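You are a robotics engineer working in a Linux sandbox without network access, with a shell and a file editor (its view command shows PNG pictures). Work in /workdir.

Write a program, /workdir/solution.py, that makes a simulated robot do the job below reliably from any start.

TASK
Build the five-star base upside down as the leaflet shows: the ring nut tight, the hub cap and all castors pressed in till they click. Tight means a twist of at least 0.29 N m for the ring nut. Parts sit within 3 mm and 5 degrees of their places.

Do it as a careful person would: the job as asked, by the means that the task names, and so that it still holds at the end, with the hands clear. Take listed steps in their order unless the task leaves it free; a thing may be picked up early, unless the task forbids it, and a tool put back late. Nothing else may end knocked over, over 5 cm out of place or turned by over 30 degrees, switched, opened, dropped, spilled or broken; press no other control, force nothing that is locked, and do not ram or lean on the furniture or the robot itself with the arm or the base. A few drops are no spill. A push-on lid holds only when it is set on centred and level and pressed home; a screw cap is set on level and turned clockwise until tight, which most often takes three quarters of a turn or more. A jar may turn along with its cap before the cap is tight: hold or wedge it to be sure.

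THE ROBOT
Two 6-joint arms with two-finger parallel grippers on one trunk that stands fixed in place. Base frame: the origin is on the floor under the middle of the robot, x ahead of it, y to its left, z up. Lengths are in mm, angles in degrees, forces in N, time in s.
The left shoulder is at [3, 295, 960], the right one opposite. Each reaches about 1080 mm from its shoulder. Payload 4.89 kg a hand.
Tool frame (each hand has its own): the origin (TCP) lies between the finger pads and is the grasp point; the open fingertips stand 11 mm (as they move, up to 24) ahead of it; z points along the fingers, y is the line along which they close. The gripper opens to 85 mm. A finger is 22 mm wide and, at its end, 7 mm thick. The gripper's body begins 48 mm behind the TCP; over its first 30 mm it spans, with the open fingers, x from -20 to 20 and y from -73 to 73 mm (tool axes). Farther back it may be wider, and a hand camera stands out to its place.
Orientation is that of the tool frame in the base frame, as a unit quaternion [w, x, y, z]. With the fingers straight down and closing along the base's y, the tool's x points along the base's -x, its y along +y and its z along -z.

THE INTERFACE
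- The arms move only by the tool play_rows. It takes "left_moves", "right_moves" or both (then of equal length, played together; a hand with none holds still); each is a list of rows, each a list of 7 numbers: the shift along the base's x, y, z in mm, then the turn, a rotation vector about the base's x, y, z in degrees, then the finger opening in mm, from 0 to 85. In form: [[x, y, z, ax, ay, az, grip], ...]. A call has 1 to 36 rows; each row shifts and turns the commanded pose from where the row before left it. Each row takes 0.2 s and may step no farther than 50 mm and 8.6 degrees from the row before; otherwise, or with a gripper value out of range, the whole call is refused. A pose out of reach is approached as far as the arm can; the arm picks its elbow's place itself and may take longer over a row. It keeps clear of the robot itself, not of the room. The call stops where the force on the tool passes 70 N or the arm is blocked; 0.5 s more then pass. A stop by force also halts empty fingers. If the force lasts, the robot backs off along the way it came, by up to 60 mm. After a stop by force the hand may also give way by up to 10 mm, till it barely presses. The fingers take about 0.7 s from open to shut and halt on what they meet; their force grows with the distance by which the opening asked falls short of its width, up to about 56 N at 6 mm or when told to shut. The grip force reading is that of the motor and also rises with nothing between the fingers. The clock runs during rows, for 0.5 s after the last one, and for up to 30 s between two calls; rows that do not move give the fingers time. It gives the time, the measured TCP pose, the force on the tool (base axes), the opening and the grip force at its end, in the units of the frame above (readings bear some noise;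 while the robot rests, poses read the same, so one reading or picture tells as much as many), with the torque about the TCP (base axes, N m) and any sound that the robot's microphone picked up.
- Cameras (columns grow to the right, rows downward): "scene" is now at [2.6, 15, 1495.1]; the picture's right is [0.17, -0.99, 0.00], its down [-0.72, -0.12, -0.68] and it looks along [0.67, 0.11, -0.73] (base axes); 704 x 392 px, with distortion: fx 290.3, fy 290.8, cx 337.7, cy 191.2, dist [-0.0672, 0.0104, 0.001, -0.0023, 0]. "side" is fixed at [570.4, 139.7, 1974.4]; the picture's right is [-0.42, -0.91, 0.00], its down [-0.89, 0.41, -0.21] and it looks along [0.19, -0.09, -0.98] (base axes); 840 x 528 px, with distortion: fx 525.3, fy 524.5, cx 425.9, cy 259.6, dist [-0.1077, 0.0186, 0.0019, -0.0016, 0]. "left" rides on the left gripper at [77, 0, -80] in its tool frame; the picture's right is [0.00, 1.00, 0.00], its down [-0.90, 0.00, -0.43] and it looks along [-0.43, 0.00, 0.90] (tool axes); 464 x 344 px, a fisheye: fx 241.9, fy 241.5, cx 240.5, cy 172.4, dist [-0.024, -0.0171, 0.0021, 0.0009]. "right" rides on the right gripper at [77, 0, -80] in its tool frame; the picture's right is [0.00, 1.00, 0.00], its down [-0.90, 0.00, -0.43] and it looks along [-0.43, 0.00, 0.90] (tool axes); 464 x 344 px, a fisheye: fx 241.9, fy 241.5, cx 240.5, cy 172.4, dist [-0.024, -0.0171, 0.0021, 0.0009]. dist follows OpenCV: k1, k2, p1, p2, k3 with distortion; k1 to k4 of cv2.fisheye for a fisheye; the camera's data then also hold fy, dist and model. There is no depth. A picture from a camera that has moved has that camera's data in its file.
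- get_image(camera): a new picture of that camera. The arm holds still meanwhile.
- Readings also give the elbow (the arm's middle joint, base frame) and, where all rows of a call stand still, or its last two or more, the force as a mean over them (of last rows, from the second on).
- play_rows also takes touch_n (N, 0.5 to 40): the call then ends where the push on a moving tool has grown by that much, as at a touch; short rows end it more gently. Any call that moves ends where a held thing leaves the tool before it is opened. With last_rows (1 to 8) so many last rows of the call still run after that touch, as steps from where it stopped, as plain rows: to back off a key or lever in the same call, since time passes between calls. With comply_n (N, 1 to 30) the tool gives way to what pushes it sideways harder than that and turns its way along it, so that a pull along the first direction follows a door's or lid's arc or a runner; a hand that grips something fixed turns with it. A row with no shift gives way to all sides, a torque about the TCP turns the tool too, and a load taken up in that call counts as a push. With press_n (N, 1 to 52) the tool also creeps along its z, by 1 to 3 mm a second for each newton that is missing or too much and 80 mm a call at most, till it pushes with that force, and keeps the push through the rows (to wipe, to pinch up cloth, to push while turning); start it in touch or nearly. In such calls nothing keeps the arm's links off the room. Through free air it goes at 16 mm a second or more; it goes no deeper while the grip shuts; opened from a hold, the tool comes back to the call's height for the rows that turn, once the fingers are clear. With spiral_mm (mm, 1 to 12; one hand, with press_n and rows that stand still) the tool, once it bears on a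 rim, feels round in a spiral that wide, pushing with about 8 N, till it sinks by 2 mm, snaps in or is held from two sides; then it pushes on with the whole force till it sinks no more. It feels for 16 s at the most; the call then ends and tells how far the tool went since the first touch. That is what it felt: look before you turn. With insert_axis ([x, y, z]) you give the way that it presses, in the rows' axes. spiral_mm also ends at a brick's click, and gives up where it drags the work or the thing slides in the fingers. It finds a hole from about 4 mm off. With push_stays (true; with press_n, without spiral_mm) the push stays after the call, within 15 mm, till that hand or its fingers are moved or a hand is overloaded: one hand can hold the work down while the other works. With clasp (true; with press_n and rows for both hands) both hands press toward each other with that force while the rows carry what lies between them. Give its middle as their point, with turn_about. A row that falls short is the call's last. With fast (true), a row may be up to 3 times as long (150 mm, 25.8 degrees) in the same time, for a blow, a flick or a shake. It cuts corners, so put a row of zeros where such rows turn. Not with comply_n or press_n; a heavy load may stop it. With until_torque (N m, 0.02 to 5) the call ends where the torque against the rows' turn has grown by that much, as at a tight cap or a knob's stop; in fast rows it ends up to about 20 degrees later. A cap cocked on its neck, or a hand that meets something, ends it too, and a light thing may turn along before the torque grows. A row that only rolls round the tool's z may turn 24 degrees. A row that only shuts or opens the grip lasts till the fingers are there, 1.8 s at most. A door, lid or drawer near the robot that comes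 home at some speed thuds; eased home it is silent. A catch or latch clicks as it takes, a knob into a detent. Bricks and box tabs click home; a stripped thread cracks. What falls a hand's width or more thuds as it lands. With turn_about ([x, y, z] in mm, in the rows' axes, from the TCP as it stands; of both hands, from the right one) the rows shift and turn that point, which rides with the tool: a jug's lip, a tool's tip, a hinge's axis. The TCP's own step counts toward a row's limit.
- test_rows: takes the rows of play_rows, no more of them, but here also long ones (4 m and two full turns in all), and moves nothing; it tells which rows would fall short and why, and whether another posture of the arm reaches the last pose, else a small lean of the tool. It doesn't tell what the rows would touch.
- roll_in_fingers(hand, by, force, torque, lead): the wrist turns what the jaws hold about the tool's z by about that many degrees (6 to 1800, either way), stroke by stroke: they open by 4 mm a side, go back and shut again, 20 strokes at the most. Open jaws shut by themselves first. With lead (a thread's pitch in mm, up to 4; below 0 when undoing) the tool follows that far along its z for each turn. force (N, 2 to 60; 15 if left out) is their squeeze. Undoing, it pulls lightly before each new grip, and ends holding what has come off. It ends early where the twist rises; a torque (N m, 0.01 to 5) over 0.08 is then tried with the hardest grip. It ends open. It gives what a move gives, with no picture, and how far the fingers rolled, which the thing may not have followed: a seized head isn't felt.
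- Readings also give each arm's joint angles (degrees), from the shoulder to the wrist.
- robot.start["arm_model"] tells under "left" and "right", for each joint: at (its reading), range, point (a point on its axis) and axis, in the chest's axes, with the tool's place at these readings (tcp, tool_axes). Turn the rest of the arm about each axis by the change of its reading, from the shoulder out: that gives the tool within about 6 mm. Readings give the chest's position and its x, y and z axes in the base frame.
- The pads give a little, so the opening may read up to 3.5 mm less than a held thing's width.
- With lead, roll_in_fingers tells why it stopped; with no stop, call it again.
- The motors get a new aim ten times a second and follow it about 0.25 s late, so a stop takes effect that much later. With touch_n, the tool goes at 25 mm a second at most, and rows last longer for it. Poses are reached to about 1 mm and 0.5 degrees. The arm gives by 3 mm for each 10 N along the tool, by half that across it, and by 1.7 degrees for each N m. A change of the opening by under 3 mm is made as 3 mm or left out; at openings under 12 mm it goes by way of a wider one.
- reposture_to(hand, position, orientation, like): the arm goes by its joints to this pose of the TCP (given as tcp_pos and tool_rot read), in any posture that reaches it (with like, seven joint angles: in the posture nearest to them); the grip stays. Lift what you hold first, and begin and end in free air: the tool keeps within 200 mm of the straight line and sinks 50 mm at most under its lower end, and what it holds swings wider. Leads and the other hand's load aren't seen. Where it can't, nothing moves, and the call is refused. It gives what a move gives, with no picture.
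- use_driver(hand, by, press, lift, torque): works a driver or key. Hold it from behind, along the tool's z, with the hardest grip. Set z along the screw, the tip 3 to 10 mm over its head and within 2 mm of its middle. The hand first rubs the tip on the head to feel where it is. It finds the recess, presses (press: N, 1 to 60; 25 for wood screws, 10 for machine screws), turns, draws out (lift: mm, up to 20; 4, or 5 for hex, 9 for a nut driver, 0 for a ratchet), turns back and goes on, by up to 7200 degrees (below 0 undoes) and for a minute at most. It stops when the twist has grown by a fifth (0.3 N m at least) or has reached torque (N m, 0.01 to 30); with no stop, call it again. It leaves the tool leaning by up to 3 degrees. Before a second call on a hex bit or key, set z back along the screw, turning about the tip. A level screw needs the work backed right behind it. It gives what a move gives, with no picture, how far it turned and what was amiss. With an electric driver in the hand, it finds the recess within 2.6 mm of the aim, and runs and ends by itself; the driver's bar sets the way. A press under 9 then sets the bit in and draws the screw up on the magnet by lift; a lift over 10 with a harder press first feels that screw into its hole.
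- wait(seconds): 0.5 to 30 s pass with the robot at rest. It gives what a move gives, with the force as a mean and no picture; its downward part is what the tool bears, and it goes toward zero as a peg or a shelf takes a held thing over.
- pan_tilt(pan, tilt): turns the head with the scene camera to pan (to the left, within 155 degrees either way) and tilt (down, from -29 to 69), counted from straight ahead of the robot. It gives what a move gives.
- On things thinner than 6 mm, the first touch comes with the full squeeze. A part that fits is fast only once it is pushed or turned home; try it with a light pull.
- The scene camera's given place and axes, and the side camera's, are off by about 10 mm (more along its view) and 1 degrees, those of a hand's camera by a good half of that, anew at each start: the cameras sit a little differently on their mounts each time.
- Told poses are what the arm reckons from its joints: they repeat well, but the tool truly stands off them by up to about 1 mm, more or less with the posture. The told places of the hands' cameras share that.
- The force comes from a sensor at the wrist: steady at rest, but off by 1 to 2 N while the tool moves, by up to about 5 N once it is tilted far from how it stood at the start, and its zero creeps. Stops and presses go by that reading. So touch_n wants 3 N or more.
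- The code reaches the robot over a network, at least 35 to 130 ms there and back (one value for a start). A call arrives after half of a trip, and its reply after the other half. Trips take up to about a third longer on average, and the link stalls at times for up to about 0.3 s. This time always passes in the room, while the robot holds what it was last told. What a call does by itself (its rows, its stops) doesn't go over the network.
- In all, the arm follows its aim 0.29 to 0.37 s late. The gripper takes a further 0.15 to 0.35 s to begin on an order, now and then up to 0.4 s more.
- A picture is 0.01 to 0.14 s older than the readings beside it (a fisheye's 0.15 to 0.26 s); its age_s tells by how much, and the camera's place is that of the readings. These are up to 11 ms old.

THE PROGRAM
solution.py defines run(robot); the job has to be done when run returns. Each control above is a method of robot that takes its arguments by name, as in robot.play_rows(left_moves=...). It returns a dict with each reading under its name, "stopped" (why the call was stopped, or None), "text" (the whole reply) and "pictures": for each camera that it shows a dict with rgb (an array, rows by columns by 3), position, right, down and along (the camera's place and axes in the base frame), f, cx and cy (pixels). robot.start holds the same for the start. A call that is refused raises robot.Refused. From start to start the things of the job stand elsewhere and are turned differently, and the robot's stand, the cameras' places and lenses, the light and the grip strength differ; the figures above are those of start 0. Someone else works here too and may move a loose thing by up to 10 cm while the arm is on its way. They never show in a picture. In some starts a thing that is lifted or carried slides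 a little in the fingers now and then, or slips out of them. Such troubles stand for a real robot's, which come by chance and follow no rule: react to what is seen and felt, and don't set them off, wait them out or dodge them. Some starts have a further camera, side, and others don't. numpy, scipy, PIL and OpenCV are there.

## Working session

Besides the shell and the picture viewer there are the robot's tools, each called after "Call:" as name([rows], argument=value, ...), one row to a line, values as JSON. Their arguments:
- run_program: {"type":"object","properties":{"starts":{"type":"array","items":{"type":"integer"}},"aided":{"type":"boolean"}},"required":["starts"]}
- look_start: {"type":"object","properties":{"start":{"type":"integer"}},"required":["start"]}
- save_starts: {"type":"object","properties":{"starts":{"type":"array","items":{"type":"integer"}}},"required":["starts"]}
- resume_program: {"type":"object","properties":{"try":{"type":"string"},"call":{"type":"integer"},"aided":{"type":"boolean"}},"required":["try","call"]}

Start 0 reads:
t: 0.0
left_tcp_pos: [559.1, 45.0, 1024.6]
left_tool_rot: [0.0, -0.001, 1.0, 0.0]
left_ft_force: [0.0, 0.0, 0.0]
left_moment: [0.0, 0.0, 0.0]
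left_gripper_width: 85.1
left_gripper_force: 0.0
left_joint angles: [24.5, 17.8, 0.0, 86.6, 104.5, 90.0, 24.6]
left_elbow: [174.9, 360.1, 1365.0]
right_tcp_pos: [490.6, -418.7, 1028.6]
right_tool_rot: [0.0, 0.0, 1.0, 0.0]
right_ft_force: [0.0, 0.0, 0.0]
right_moment: [0.0, 0.0, 0.0]
right_gripper_width: 85.1
right_gripper_force: 0.0
right_joint angles: [-18.0, -9.1, 0.0, 115.2, 106.2, 90.0, -18.0]
right_elbow: [-2.0, -393.0, 1380.0]
chest position: [-0.2, -0.1, 960.0]
chest axes: [[1.0, 0.0, 0.0], [0.0, 1.0, 0.0], [0.0, 0.0, 1.0]]
head pan, tilt: [9.6, 47.1]
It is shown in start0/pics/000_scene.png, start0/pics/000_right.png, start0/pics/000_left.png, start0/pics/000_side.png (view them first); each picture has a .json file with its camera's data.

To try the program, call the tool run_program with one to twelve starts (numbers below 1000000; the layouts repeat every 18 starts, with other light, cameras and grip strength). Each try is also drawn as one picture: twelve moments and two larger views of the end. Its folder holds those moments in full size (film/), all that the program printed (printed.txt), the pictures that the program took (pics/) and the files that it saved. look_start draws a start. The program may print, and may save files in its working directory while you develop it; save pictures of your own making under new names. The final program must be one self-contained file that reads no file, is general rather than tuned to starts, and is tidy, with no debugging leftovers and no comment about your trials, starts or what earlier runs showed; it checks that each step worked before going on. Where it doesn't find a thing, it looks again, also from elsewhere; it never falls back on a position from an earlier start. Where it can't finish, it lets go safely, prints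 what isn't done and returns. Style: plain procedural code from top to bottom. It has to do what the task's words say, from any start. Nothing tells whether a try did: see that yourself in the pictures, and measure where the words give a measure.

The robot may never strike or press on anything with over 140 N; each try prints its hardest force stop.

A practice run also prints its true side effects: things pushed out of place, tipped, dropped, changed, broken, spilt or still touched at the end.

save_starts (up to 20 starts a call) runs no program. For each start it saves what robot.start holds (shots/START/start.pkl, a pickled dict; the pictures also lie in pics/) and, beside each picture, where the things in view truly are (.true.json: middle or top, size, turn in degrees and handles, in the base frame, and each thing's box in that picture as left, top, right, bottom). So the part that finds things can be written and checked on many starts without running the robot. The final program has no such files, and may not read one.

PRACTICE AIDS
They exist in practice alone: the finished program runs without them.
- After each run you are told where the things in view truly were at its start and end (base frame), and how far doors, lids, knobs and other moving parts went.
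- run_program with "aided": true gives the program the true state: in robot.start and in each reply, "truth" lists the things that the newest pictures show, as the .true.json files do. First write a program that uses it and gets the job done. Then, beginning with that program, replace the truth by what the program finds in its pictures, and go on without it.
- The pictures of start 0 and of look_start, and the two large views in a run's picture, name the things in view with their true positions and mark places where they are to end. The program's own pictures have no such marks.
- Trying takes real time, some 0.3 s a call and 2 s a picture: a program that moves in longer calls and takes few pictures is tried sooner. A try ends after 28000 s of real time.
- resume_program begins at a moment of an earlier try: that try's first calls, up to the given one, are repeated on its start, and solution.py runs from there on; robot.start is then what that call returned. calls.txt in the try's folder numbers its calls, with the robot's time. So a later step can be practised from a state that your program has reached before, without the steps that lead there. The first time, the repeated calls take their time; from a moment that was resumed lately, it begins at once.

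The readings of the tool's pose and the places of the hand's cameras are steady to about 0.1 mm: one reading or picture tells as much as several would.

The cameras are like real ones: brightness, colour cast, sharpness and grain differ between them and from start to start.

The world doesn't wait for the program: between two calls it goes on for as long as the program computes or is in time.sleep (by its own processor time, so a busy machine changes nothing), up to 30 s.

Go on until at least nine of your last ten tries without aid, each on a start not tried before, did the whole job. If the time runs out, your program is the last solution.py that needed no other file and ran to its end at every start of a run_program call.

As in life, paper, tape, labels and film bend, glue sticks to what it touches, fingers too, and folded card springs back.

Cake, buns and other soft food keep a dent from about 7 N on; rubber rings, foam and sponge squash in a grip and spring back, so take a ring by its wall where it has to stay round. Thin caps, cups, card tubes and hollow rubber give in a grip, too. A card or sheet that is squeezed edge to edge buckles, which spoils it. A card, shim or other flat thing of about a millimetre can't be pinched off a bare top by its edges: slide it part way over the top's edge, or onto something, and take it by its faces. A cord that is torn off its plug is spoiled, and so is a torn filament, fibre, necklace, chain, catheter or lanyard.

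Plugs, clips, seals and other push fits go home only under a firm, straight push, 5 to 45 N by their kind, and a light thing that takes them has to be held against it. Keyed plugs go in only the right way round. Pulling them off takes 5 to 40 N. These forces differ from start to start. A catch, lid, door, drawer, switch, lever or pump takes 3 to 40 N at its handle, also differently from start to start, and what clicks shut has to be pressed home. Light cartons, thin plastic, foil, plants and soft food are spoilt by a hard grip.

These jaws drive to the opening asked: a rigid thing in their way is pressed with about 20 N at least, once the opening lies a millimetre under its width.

```bash
cd /workdir; ls -laR . | head -60; cat start0/pics/*.json | head -150; nproc; free -g
```

```text
.:
total 16
drwxr-xr-x  4 agent agent 4096 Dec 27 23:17 .
drwxr-xr-x 22 root  root  4096 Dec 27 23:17 ..
drwxr-xr-x  2 agent agent 4096 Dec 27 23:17 pics
drwxr-xr-x  3 agent agent 4096 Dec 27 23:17 start0

./pics:
total 8
drwxr-xr-x 2 agent agent 4096 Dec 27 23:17 .
drwxr-xr-x 4 agent agent 4096 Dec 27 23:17 ..

./start0:
total 12
drwxr-xr-x 3 agent agent 4096 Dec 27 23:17 .
drwxr-xr-x 4 agent agent 4096 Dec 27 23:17 ..
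drwxr-xr-x 2 agent agent 4096 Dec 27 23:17 pics

./start0/pics:
total 1580
drwxr-xr-x 2 agent agent   4096 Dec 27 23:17 .
drwxr-xr-x 3 agent agent   4096 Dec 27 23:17 ..
-rw-r--r-- 1 agent agent    270 Jan  1  1970 000_left.json
-rw-r--r-- 1 agent agent 264058 Jan  1  1970 000_left.png
-rw-r--r-- 1 agent agent    271 Jan  1  1970 000_right.json
-rw-r--r-- 1 agent agent 277141 Jan  1  1970 000_right.png
-rw-r--r-- 1 agent agent    268 Jan  1  1970 000_scene.json
-rw-r--r-- 1 agent agent 386187 Jan  1  1970 000_scene.png
-rw-r--r-- 1 agent agent    275 Jan  1  1970 000_side.json
-rw-r--r-- 1 agent agent 659443 Jan  1  1970 000_side.png
{"position": [481.8, 44.9, 1105.0], "right": [0.0013, 1.0, -0.0019], "down": [0.9028, -0.0004, 0.4302], "along": [0.4302, -0.0023, -0.9028], "f": 241.9, "cx": 240.5, "cy": 172.4, "fy": 241.5, "dist": [-0.024, -0.0171, 0.0021, 0.0009], "model": "fisheye", "age_s": 0.232}{"position": [414.4, -418.1, 1109.8], "right": [0.002, 1.0, -0.0018], "down": [0.9027, -0.0011, 0.4302], "along": [0.4302, -0.0025, -0.9027], "f": 241.9, "cx": 240.5, "cy": 172.4, "fy": 241.5, "dist": [-0.024, -0.0171, 0.0021, 0.0009], "model": "fisheye", "age_s": 0.195}{"position": [2.6, 15.0, 1495.1], "right": [0.1668, -0.986, 0.0], "down": [-0.722, -0.1222, -0.681], "along": [0.6714, 0.1136, -0.7323], "f": 290.3, "cx": 337.7, "cy": 191.2, "fy": 290.8, "dist": [-0.0672, 0.0104, 0.001, -0.0023, 0], "model": "radial", "age_s": 0.042}{"position": [570.4, 139.7, 1974.4], "right": [-0.4237, -0.9058, 0.0], "down": [-0.8861, 0.4144, -0.2078], "along": [0.1882, -0.088, -0.9782], "f": 525.3, "cx": 425.9, "cy": 259.6, "fy": 524.5, "dist": [-0.1077, 0.0186, 0.0019, -0.0016, 0], "model": "radial", "age_s": 0.118}2
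               total        used        free      shared  buff/cache   available
Mem:               3           0           3           0           0           3
Swap:              0           0           0
```

View /workdir/start0/pics/000_scene.png

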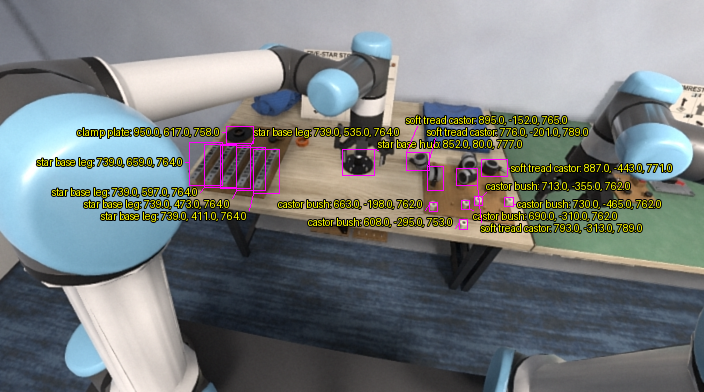

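View /workdir/start0/pics/000_side.png

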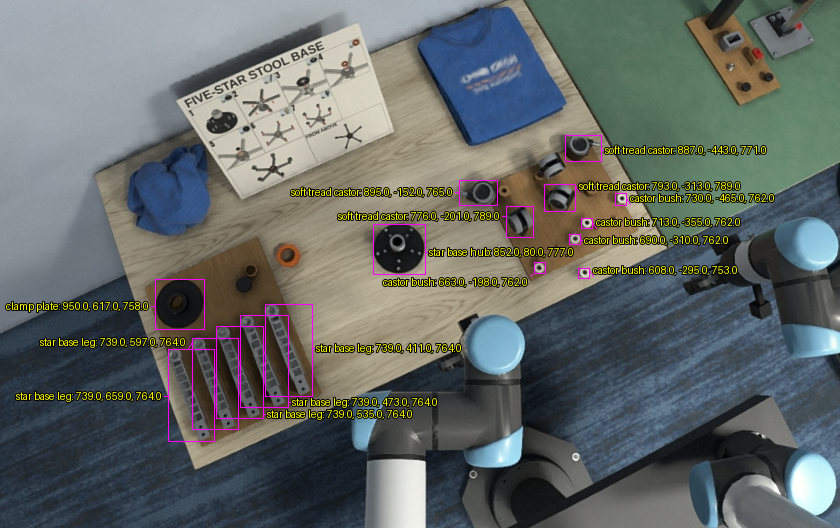

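View /workdir/start0/pics/000_left.png

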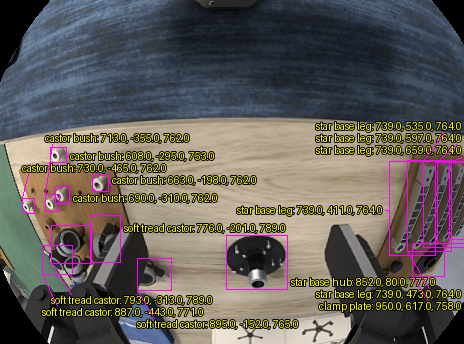

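View /workdir/start0/pics/000_right.png

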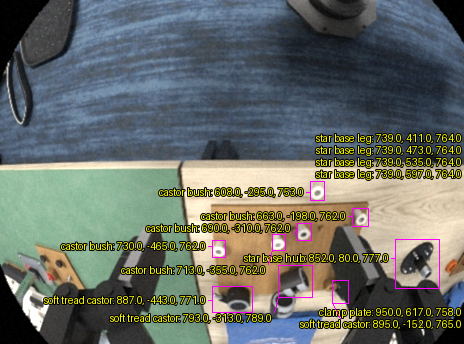

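Call:
save_starts(starts=[0,1,2,3,4,5,6,7,8,9,10,11,12,13,14,15,16,17])

```text
shots/0: start.pkl, pics/000_scene.true.json, pics/000_right.true.json, pics/000_left.true.json, pics/000_side.true.json
shots/1: start.pkl, pics/000_scene.true.json, pics/000_right.true.json, pics/000_left.true.json, pics/000_side.true.json
shots/2: start.pkl, pics/000_scene.true.json, pics/000_right.true.json, pics/000_left.true.json, pics/000_side.true.json
shots/3: start.pkl, pics/000_scene.true.json, pics/000_right.true.json, pics/000_left.true.json, pics/000_side.true.json
shots/4: start.pkl, pics/000_scene.true.json, pics/000_right.true.json, pics/000_left.true.json, pics/000_side.true.json
shots/5: start.pkl, pics/000_scene.true.json, pics/000_right.true.json, pics/000_left.true.json, pics/000_side.true.json
shots/6: start.pkl, pics/000_scene.true.json, pics/000_right.true.json, pics/000_left.true.json, pics/000_side.true.json
shots/7: start.pkl, pics/000_scene.true.json, pics/000_right.true.json, pics/000_left.true.json, pics/000_side.true.json
shots/8: start.pkl, pics/000_scene.true.json, pics/000_right.true.json, pics/000_left.true.json, pics/000_side.true.json
shots/9: start.pkl, pics/000_scene.true.json, pics/000_right.true.json, pics/000_left.true.json, pics/000_side.true.json
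shots/10: start.pkl, pics/000_scene.true.json, pics/000_right.true.json, pics/000_left.true.json, pics/000_side.true.json
shots/11: start.pkl, pics/000_scene.true.json, pics/000_right.true.json, pics/000_left.true.json, pics/000_side.true.json
shots/12: start.pkl, pics/000_scene.true.json, pics/000_right.true.json, pics/000_left.true.json, pics/000_side.true.json
shots/13: start.pkl, pics/000_scene.true.json, pics/000_right.true.json, pics/000_left.true.json, pics/000_side.true.json
shots/14: start.pkl, pics/000_scene.true.json, pics/000_right.true.json, pics/000_left.true.json, pics/000_side.true.json
shots/15: start.pkl, pics/000_scene.true.json, pics/000_right.true.json, pics/000_left.true.json, pics/000_side.true.json
shots/16: start.pkl, pics/000_scene.true.json, pics/000_right.true.json, pics/000_left.true.json, pics/000_side.true.json
shots/17: start.pkl, pics/000_scene.true.json, pics/000_right.true.json, pics/000_left.true.json, pics/000_side.true.json
```

Call:
look_start(start=1)

```text
t: 0.0
left_tcp_pos: [586.8, 198.6, 1026.4]
left_tool_rot: [0.001, 0.0, 1.0, 0.0]
left_ft_force: [0.0, 0.0, 0.0]
left_moment: [0.0, 0.0, 0.0]
left_gripper_width: 85.3
left_gripper_force: 0.1
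left_joint angles: [9.2, 10.7, 0.0, 95.5, 106.3, 90.0, 9.2]
left_elbow: [137.3, 400.2, 1377.9]
right_tcp_pos: [509.3, -234.2, 1056.7]
right_tool_rot: [0.0, 0.0, 1.0, 0.001]
right_ft_force: [0.0, 0.0, 0.0]
right_moment: [0.0, 0.0, 0.0]
right_gripper_width: 85.3
right_gripper_force: 0.1
right_joint angles: [6.4, -2.1, 0.0, 104.7, 102.7, 89.9, 6.5]
right_elbow: [44.0, -415.1, 1385.0]
chest position: [-0.1, 0.1, 959.8]
chest axes: [[1.0, 0.0, 0.0], [0.0, 1.0, 0.0], [0.0, 0.0, 1.0]]
head pan, tilt: [14.3, 45.2]
pictures: runs/002_start1/pics/000_scene.png, runs/002_start1/pics/000_right.png, runs/002_start1/pics/000_left.png, runs/002_start1/pics/000_side.png
```

```bash
cd /workdir; ls shots/0 shots/0/pics; python3 -c "
import json
for c in ['side','scene']:
    d=json.load(open('shots/0/pics/000_%s.true.json'%c))
    print(type(d))
    for x in (d if isinstance(d,list) else d.items()): print(x)
"; python3 -c "
import pickle
d=pickle.load(open('shots/0/start.pkl','rb'))
for k,v in d.items():
    if k=='pictures':
        for c,p in v.items(): print(c,{a:(b if a!='rgb' else b.shape) for a,b in p.items()})
    else: print(k,v)
"; pip list 2>/dev/null
```

```text
shots/0:
pics
start.pkl

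shots/0/pics:
000_left.json
000_left.png
000_left.true.json
000_right.json
000_right.png
000_right.true.json
000_scene.json
000_scene.png
000_scene.true.json
000_side.json
000_side.png
000_side.true.json
<class 'dict'>
('time_s', 0.0)
('things', [{'name': 'star base hub', 'centre': [852.0, 80.0, 777.0], 'size': [124.0, 124.0, 74.0], 'yaw': -78.0, 'tilt': 0, 'foot_top_z': [740.0, 814.0], 'box': [373, 224, 425, 274]}, {'name': 'star base leg', 'centre': [739.0, 659.0, 764.0], 'size': [220.0, 32.0, 30.0], 'yaw': 0.0, 'tilt': 0, 'foot_top_z': [749.0, 779.0], 'box': [168, 349, 214, 441]}, {'name': 'castor bush', 'centre': [663.0, -198.0, 762.0], 'size': [24.0, 24.0, 27.0], 'yaw': 6.0, 'tilt': 0, 'foot_top_z': [749.0, 776.0], 'box': [534, 262, 545, 273]}, {'name': 'star base leg', 'centre': [739.0, 597.0, 764.0], 'size': [220.0, 32.0, 30.0], 'yaw': 0.0, 'tilt': 0, 'foot_top_z': [749.0, 779.0], 'box': [192, 338, 238, 429]}, {'name': 'castor bush', 'centre': [690.0, -310.0, 762.0], 'size': [24.0, 24.0, 27.0], 'yaw': -124.0, 'tilt': 0, 'foot_top_z': [749.0, 776.0], 'box': [569, 234, 580, 244]}, {'name': 'star base leg', 'centre': [739.0, 535.0, 764.0], 'size': [220.0, 32.0, 30.0], 'yaw': 0.0, 'tilt': 0, 'foot_top_z': [749.0, 779.0], 'box': [216, 326, 263, 418]}, {'name': 'castor bush', 'centre': [608.0, -295.0, 753.0], 'size': [24.0, 24.0, 27.0], 'yaw': 108.0, 'tilt': 0, 'foot_top_z': [740.0, 767.0], 'box': [578, 268, 589, 278]}, {'name': 'star base leg', 'centre': [739.0, 473.0, 764.0], 'size': [220.0, 32.0, 30.0], 'yaw': 0.0, 'tilt': 0, 'foot_top_z': [749.0, 779.0], 'box': [240, 315, 288, 407]}, {'name': 'castor bush', 'centre': [730.0, -465.0, 762.0], 'size': [24.0, 24.0, 27.0], 'yaw': 151.0, 'tilt': 0, 'foot_top_z': [749.0, 776.0], 'box': [615, 193, 626, 205]}, {'name': 'star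 base leg', 'centre': [739.0, 411.0, 764.0], 'size': [220.0, 32.0, 30.0], 'yaw': 0.0, 'tilt': 0, 'foot_top_z': [749.0, 779.0], 'box': [265, 304, 312, 396]}, {'name': 'castor bush', 'centre': [713.0, -355.0, 762.0], 'size': [24.0, 24.0, 27.0], 'yaw': -17.0, 'tilt': 0, 'foot_top_z': [749.0, 776.0], 'box': [581, 218, 592, 228]}, {'name': 'clamp plate', 'centre': [950.0, 617.0, 758.0], 'size': [120.0, 120.0, 18.0], 'yaw': -90.0, 'tilt': 0, 'foot_top_z': [749.0, 767.0], 'box': [155, 279, 204, 329]}, {'name': 'soft tread castor', 'centre': [776.0, -201.0, 789.0], 'size': [54.0, 43.0, 82.0], 'yaw': 4.0, 'tilt': 5, 'foot_top_z': [745.0, 832.0], 'box': [506, 206, 533, 237]}, {'name': 'soft tread castor', 'centre': [793.0, -313.0, 789.0], 'size': [54.0, 43.0, 82.0], 'yaw': -146.0, 'tilt': 6, 'foot_top_z': [744.0, 833.0], 'box': [544, 184, 575, 211]}, {'name': 'soft tread castor', 'centre': [887.0, -443.0, 771.0], 'size': [54.0, 43.0, 82.0], 'yaw': 143.0, 'tilt': 90, 'foot_top_z': [749.0, 792.0], 'box': [565, 135, 601, 161]}, {'name': 'soft tread castor', 'centre': [895.0, -152.0, 765.0], 'size': [54.0, 43.0, 82.0], 'yaw': -50.0, 'tilt': 78, 'foot_top_z': [729.0, 800.0], 'box': [459, 180, 497, 205]}])
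<class 'dict'>
('time_s', 0.0)
('things', [{'name': 'star base hub', 'centre': [852.0, 80.0, 777.0], 'size': [124.0, 124.0, 74.0], 'yaw': -78.0, 'tilt': 0, 'foot_top_z': [740.0, 814.0], 'box': [342, 149, 374, 175]}, {'name': 'star base leg', 'centre': [739.0, 659.0, 764.0], 'size': [220.0, 32.0, 30.0], 'yaw': 0.0, 'tilt': 0, 'foot_top_z': [749.0, 779.0], 'box': [189, 142, 222, 185]}, {'name': 'castor bush', 'centre': [663.0, -198.0, 762.0], 'size': [24.0, 24.0, 27.0], 'yaw': 6.0, 'tilt': 0, 'foot_top_z': [749.0, 776.0], 'box': [429, 202, 437, 211]}, {'name': 'star base leg', 'centre': [739.0, 597.0, 764.0], 'size': [220.0, 32.0, 30.0], 'yaw': 0.0, 'tilt': 0, 'foot_top_z': [749.0, 779.0], 'box': [204, 144, 236, 187]}, {'name': 'castor bush', 'centre': [690.0, -310.0, 762.0], 'size': [24.0, 24.0, 27.0], 'yaw': -124.0, 'tilt': 0, 'foot_top_z': [749.0, 776.0], 'box': [461, 200, 469, 209]}, {'name': 'star base leg', 'centre': [739.0, 535.0, 764.0], 'size': [220.0, 32.0, 30.0], 'yaw': 0.0, 'tilt': 0, 'foot_top_z': [749.0, 779.0], 'box': [220, 145, 250, 188]}, {'name': 'castor bush', 'centre': [608.0, -295.0, 753.0], 'size': [24.0, 24.0, 27.0], 'yaw': 108.0, 'tilt': 0, 'foot_top_z': [740.0, 767.0], 'box': [459, 219, 467, 229]}, {'name': 'star base leg', 'centre': [739.0, 473.0, 764.0], 'size': [220.0, 32.0, 30.0], 'yaw': 0.0, 'tilt': 0, 'foot_top_z': [749.0, 779.0], 'box': [236, 147, 265, 190]}, {'name': 'castor bush', 'centre': [730.0, -465.0, 762.0], 'size': [24.0, 24.0, 27.0], 'yaw': 151.0, 'tilt': 0, 'foot_top_z': [749.0, 776.0], 'box': [504, 197, 513, 206]}, {'name': 'star base leg', 'centre': [739.0, 411.0, 764.0], 'size': [220.0, 32.0, 30.0], 'yaw': 0.0, 'tilt': 0, 'foot_top_z': [749.0, 779.0], 'box': [253, 149, 279, 193]}, {'name': 'castor bush', 'centre': [713.0, -355.0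, 762.0], 'size': [24.0, 24.0, 27.0], 'yaw': -17.0, 'tilt': 0, 'foot_top_z': [749.0, 776.0], 'box': [474, 196, 482, 205]}, {'name': 'clamp plate', 'centre': [950.0, 617.0, 758.0], 'size': [120.0, 120.0, 18.0], 'yaw': -90.0, 'tilt': 0, 'foot_top_z': [749.0, 767.0], 'box': [226, 126, 253, 143]}, {'name': 'soft tread castor', 'centre': [776.0, -201.0, 789.0], 'size': [54.0, 43.0, 82.0], 'yaw': 4.0, 'tilt': 5, 'foot_top_z': [745.0, 832.0], 'box': [427, 166, 443, 190]}, {'name': 'soft tread castor', 'centre': [793.0, -313.0, 789.0], 'size': [54.0, 43.0, 82.0], 'yaw': -146.0, 'tilt': 6, 'foot_top_z': [744.0, 833.0], 'box': [456, 168, 477, 185]}, {'name': 'soft tread castor', 'centre': [887.0, -443.0, 771.0], 'size': [54.0, 43.0, 82.0], 'yaw': 143.0, 'tilt': 90, 'foot_top_z': [749.0, 792.0], 'box': [481, 159, 507, 176]}, {'name': 'soft tread castor', 'centre': [895.0, -152.0, 765.0], 'size': [54.0, 43.0, 82.0], 'yaw': -50.0, 'tilt': 78, 'foot_top_z': [729.0, 800.0], 'box': [406, 152, 429, 170]}])
stopped None
text t: 0.0
left_tcp_pos: [559.1, 45.0, 1024.6]
left_tool_rot: [0.0, -0.001, 1.0, 0.0]
left_ft_force: [0.0, 0.0, 0.0]
left_moment: [0.0, 0.0, 0.0]
left_gripper_width: 85.1
left_gripper_force: 0.0
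left_joint angles: [24.5, 17.8, 0.0, 86.6, 104.5, 90.0, 24.6]
left_elbow: [174.9, 360.1, 1365.0]
right_tcp_pos: [490.6, -418.7, 1028.6]
right_tool_rot: [0.0, 0.0, 1.0, 0.0]
right_ft_force: [0.0, 0.0, 0.0]
right_moment: [0.0, 0.0, 0.0]
right_gripper_width: 85.1
right_gripper_force: 0.0
right_joint angles: [-18.0, -9.1, 0.0, 115.2, 106.2, 90.0, -18.0]
right_elbow: [-2.0, -393.0, 1380.0]
chest position: [-0.2, -0.1, 960.0]
chest axes: [[1.0, 0.0, 0.0], [0.0, 1.0, 0.0], [0.0, 0.0, 1.0]]
head pan, tilt: [9.6, 47.1]
t 0.0
left_tcp_pos [559.1, 45.0, 1024.6]
left_tool_rot [0.0, -0.001, 1.0, 0.0]
left_ft_force [0.0, 0.0, 0.0]
left_moment [0.0, 0.0, 0.0]
left_gripper_width 85.1
left_gripper_force 0.0
left_joint angles [24.5, 17.8, 0.0, 86.6, 104.5, 90.0, 24.6]
left_elbow [174.9, 360.1, 1365.0]
right_tcp_pos [490.6, -418.7, 1028.6]
right_tool_rot [0.0, 0.0, 1.0, 0.0]
right_ft_force [0.0, 0.0, 0.0]
right_moment [0.0, 0.0, 0.0]
right_gripper_width 85.1
right_gripper_force 0.0
right_joint angles [-18.0, -9.1, 0.0, 115.2, 106.2, 90.0, -18.0]
right_elbow [-2.0, -393.0, 1380.0]
chest position [-0.2, -0.1, 960.0]
chest axes [[1.0, 0.0, 0.0], [0.0, 1.0, 0.0], [0.0, 0.0, 1.0]]
head pan, tilt [9.6, 47.1]
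scene {'position': array([   2.6,   15. , 1495.1]), 'right': array([ 0.1668, -0.986 ,  0.    ]), 'down': array([-0.722 , -0.1222, -0.681 ]), 'along': array([ 0.6714,  0.1136, -0.7323]), 'f': 290.3, 'cx': 337.7, 'cy': 191.2, 'fy': 290.8, 'dist': array([-0.0672,  0.0104,  0.001 , -0.0023,  0.    ]), 'model': 'radial', 'age_s': 0.042, 'rgb': (392, 704, 3)}
right {'position': array([ 414.4, -418.1, 1109.8]), 'right': array([ 0.002 ,  1.    , -0.0018]), 'down': array([ 0.9027, -0.0011,  0.4302]), 'along': array([ 0.4302, -0.0025, -0.9027]), 'f': 241.9, 'cx': 240.5, 'cy': 172.4, 'fy': 241.5, 'dist': array([-0.024 , -0.0171,  0.0021,  0.0009]), 'model': 'fisheye', 'age_s': 0.195, 'rgb': (344, 464, 3)}
left {'position': array([ 481.8,   44.9, 1105. ]), 'right': array([ 0.0013,  1.    , -0.0019]), 'down': array([ 9.028e-01, -4.000e-04,  4.302e-01]), 'along': array([ 0.4302, -0.0023, -0.9028]), 'f': 241.9, 'cx': 240.5, 'cy': 172.4, 'fy': 241.5, 'dist': array([-0.024 , -0.0171,  0.0021,  0.0009]), 'model': 'fisheye', 'age_s': 0.232, 'rgb': (344, 464, 3)}
side {'position': array([ 570.4,  139.7, 1974.4]), 'right': array([-0.4237, -0.9058,  0.    ]), 'down': array([-0.8861,  0.4144, -0.2078]), 'along': array([ 0.1882, -0.088 , -0.9782]), 'f': 525.3, 'cx': 425.9, 'cy': 259.6, 'fy': 524.5, 'dist': array([-0.1077,  0.0186,  0.0019, -0.0016,  0.    ]), 'model': 'radial', 'age_s': 0.118, 'rgb': (528, 840, 3)}
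arm_model {'left': {'at': [24.53, 17.83, 0.0, 86.65, 104.5, 89.98, 24.59], 'range': [[-170.0, 170.0], [-95.0, 112.0], [0.0, 0.0], [2.0, 164.0], [-66.0, 273.0], [-170.0, 170.0], [-175.0, 175.0]], 'point': [[60.0, 420.0, 0.0], [2.7, 294.5, 0.0], [2.7, 294.5, 0.0], [175.5, 359.6, 404.6], [520.8, 202.0, 306.6], [468.1, 86.5, 306.6], [559.1, 44.9, 206.6]], 'axis': [[0.0, 0.0, -1.0], [0.4151, 0.9098, 0.0], [0.0, 0.0, 0.0], [0.4151, 0.9098, 0.0], [-0.4151, -0.9098, 0.0], [0.9098, -0.4151, 0.0005], [-0.0002, 0.0006, 1.0]], 'slides': [False, False, False, False, False, False, False], 'tcp': [559.1, 44.9, 64.6], 'tool_axes': [[-1.0, -0.0011, -0.0002], [-0.0011, 1.0, -0.0006], [0.0002, -0.0006, -1.0]]}, 'right': {'at': [-17.95, -9.09, 0.0, 115.25, 106.18, 90.02, -17.98], 'range': [[-170.0, 170.0], [-95.0, 112.0], [0.0, 0.0], [2.0, 164.0], [-66.0, 273.0], [-170.0, 170.0], [-175.0, 175.0]], 'point': [[60.0, -420.0, 0.0], [102.5, -288.7, 0.0], [102.5, -288.7, 0.0], [-1.7, -392.7, 419.7], [356.5, -508.7, 310.5], [395.6, -387.9, 310.5], [490.8, -418.8, 210.6]], 'axis': [[0.0, 0.0, 1.0], [0.3082, 0.9513, 0.0], [0.0, 0.0, 0.0], [0.3082, 0.9513, 0.0], [-0.3082, -0.9513, 0.0], [-0.9513, 0.3082, -0.0002], [0.0001, -0.0004, -1.0]], 'slides': [False, False, False, False, False, False, False], 'tcp': [490.8, -418.8, 68.5], 'tool_axes': [[-1.0, -0.0004, -0.0001], [-0.0004, 1.0, -0.0004], [0.0001, -0.0004, -1.0]]}}
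```

View /workdir/runs/002_start1/pics/000_side.png

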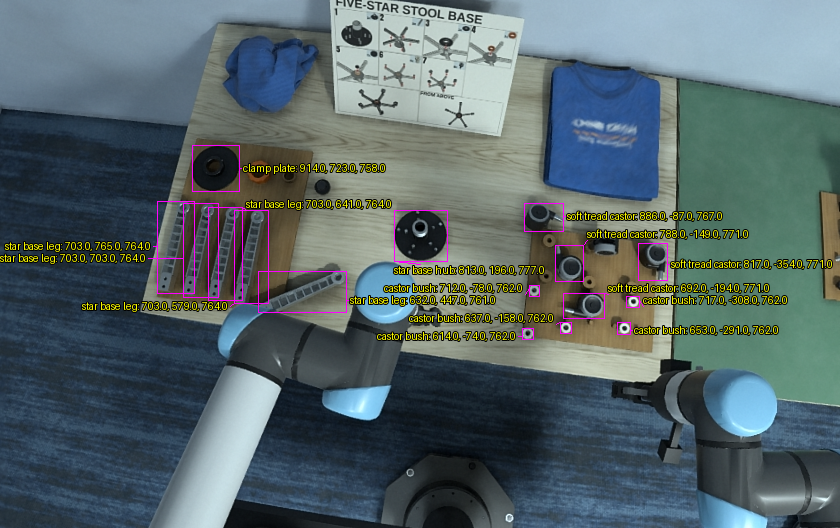

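```bash
cd /workdir; mkdir -p tmp; cat > tmp/mont.py <<'E'
import pickle, numpy as np, cv2
from PIL import Image
import json
ims=[]
for s in range(18):
    d=pickle.load(open(f'shots/{s}/start.pkl','rb'))
    print(s, list(d['pictures'].keys()), d['head pan, tilt'], d['left_tcp_pos'], d['right_tcp_pos'], d['chest position'])
    p=d['pictures'].get('side')
    if p is None: continue
    # rectify to plane z=750
    xs=np.arange(1250,450,-1.25); ys=np.arange(950,-750,-1.25)
    X,Y=np.meshgrid(xs,ys,indexing='ij')
    P=np.stack([X,Y,np.full_like(X,755)],-1).reshape(-1,3)-p['position']
    R=np.array([p['right'],p['down'],p['along']])
    K=np.array([[p['f'],0,p['cx']],[0,p['fy'],p['cy']],[0,0,1]])
    uv,_=cv2.projectPoints((P@R.T),np.zeros(3),np.zeros(3),K,np.array(p['dist'],float))
    uv=uv.reshape(X.shape+(2,)).astype(np.float32)
    im=cv2.remap(p['rgb'],uv[...,0],uv[...,1],cv2.INTER_CUBIC)
    cv2.putText(im,str(s),(10,40),0,1.3,(255,255,0),2)
    ims.append(im)
for k in range(0,len(ims),6):
    g=ims[k:k+6]
    while len(g)<6: g.append(np.zeros_like(ims[0]))
    m=np.vstack([np.hstack(g[i:i+2]) for i in (0,2,4)])
    Image.fromarray(m).resize((m.shape[1]*3//4,m.shape[0]*3//4),Image.LANCZOS).save(f'tmp/m{k//6}.png')
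E
python3 tmp/mont.py; python3 -m pip list 2>/dev/null; python3 --version
```

```text
0 ['scene', 'right', 'left', 'side'] [9.6, 47.1] [559.1, 45.0, 1024.6] [490.6, -418.7, 1028.6] [-0.2, -0.1, 960.0]
1 ['scene', 'right', 'left', 'side'] [14.3, 45.2] [586.8, 198.6, 1026.4] [509.3, -234.2, 1056.7] [-0.1, 0.1, 959.8]
2 ['scene', 'right', 'left', 'side'] [9.3, 44.8] [550.3, 107.3, 1045.1] [587.8, -374.0, 1041.2] [-0.2, -0.2, 959.9]
3 ['scene', 'right', 'left', 'side'] [10.4, 45.5] [609.4, 193.7, 1056.4] [586.9, -258.9, 1087.4] [0.1, 0.2, 960.1]
4 ['scene', 'right', 'left', 'side'] [14.3, 44.6] [554.2, 252.9, 984.0] [625.7, -321.7, 1079.9] [0.0, -0.2, 959.9]
5 ['scene', 'right', 'left', 'side'] [11.6, 46.4] [417.2, 618.4, 1050.6] [669.6, -245.0, 1041.5] [0.1, 0.1, 960.0]
6 ['scene', 'right', 'left', 'side'] [8.5, 44.7] [553.7, 84.2, 1071.1] [664.1, -340.6, 1000.9] [0.0, 0.0, 960.1]
7 ['scene', 'right', 'left', 'side'] [14.5, 44.3] [601.3, 272.5, 997.2] [683.1, -197.8, 991.3] [0.0, 0.1, 959.9]
8 ['scene', 'right', 'left', 'side'] [12.3, 47.1] [402.3, 616.7, 991.4] [573.9, -183.5, 1043.8] [-0.0, 0.1, 960.1]
9 ['scene', 'right', 'left', 'side'] [9.5, 44.6] [535.3, 166.0, 1021.0] [587.1, -323.2, 1053.6] [-0.1, 0.0, 960.1]
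10 ['scene', 'right', 'left', 'side'] [14.3, 48.4] [535.5, 165.9, 1054.7] [542.1, -327.1, 1092.7] [-0.0, 0.1, 960.1]
11 ['scene', 'right', 'left', 'side'] [4.5, 42.2] [556.9, 220.6, 1001.3] [576.3, -350.3, 1089.8] [0.0, 0.1, 959.7]
12 ['scene', 'right', 'left', 'side'] [15.6, 43.4] [671.1, 362.5, 1023.5] [598.0, -231.5, 1028.9] [-0.1, -0.1, 960.1]
13 ['scene', 'right', 'left', 'side'] [8.3, 45.7] [633.5, 161.6, 1000.2] [590.4, -304.4, 1012.2] [0.1, -0.1, 959.9]
14 ['scene', 'right', 'left', 'side'] [11.0, 42.9] [547.3, 269.3, 990.1] [648.5, -219.7, 1069.7] [-0.3, -0.2, 960.0]
15 ['scene', 'right', 'left', 'side'] [6.3, 45.4] [553.4, 93.8, 1085.4] [561.4, -414.0, 1015.7] [-0.0, -0.0, 959.9]
16 ['scene', 'right', 'left', 'side'] [4.1, 42.7] [548.9, 117.0, 990.9] [562.1, -321.1, 1066.1] [-0.0, -0.1, 960.0]
17 ['scene', 'right', 'left', 'side'] [11.4, 44.2] [589.0, 176.8, 1067.6] [597.5, -323.0, 1065.1] [-0.0, -0.2, 959.9]
Python 3.13.15
```

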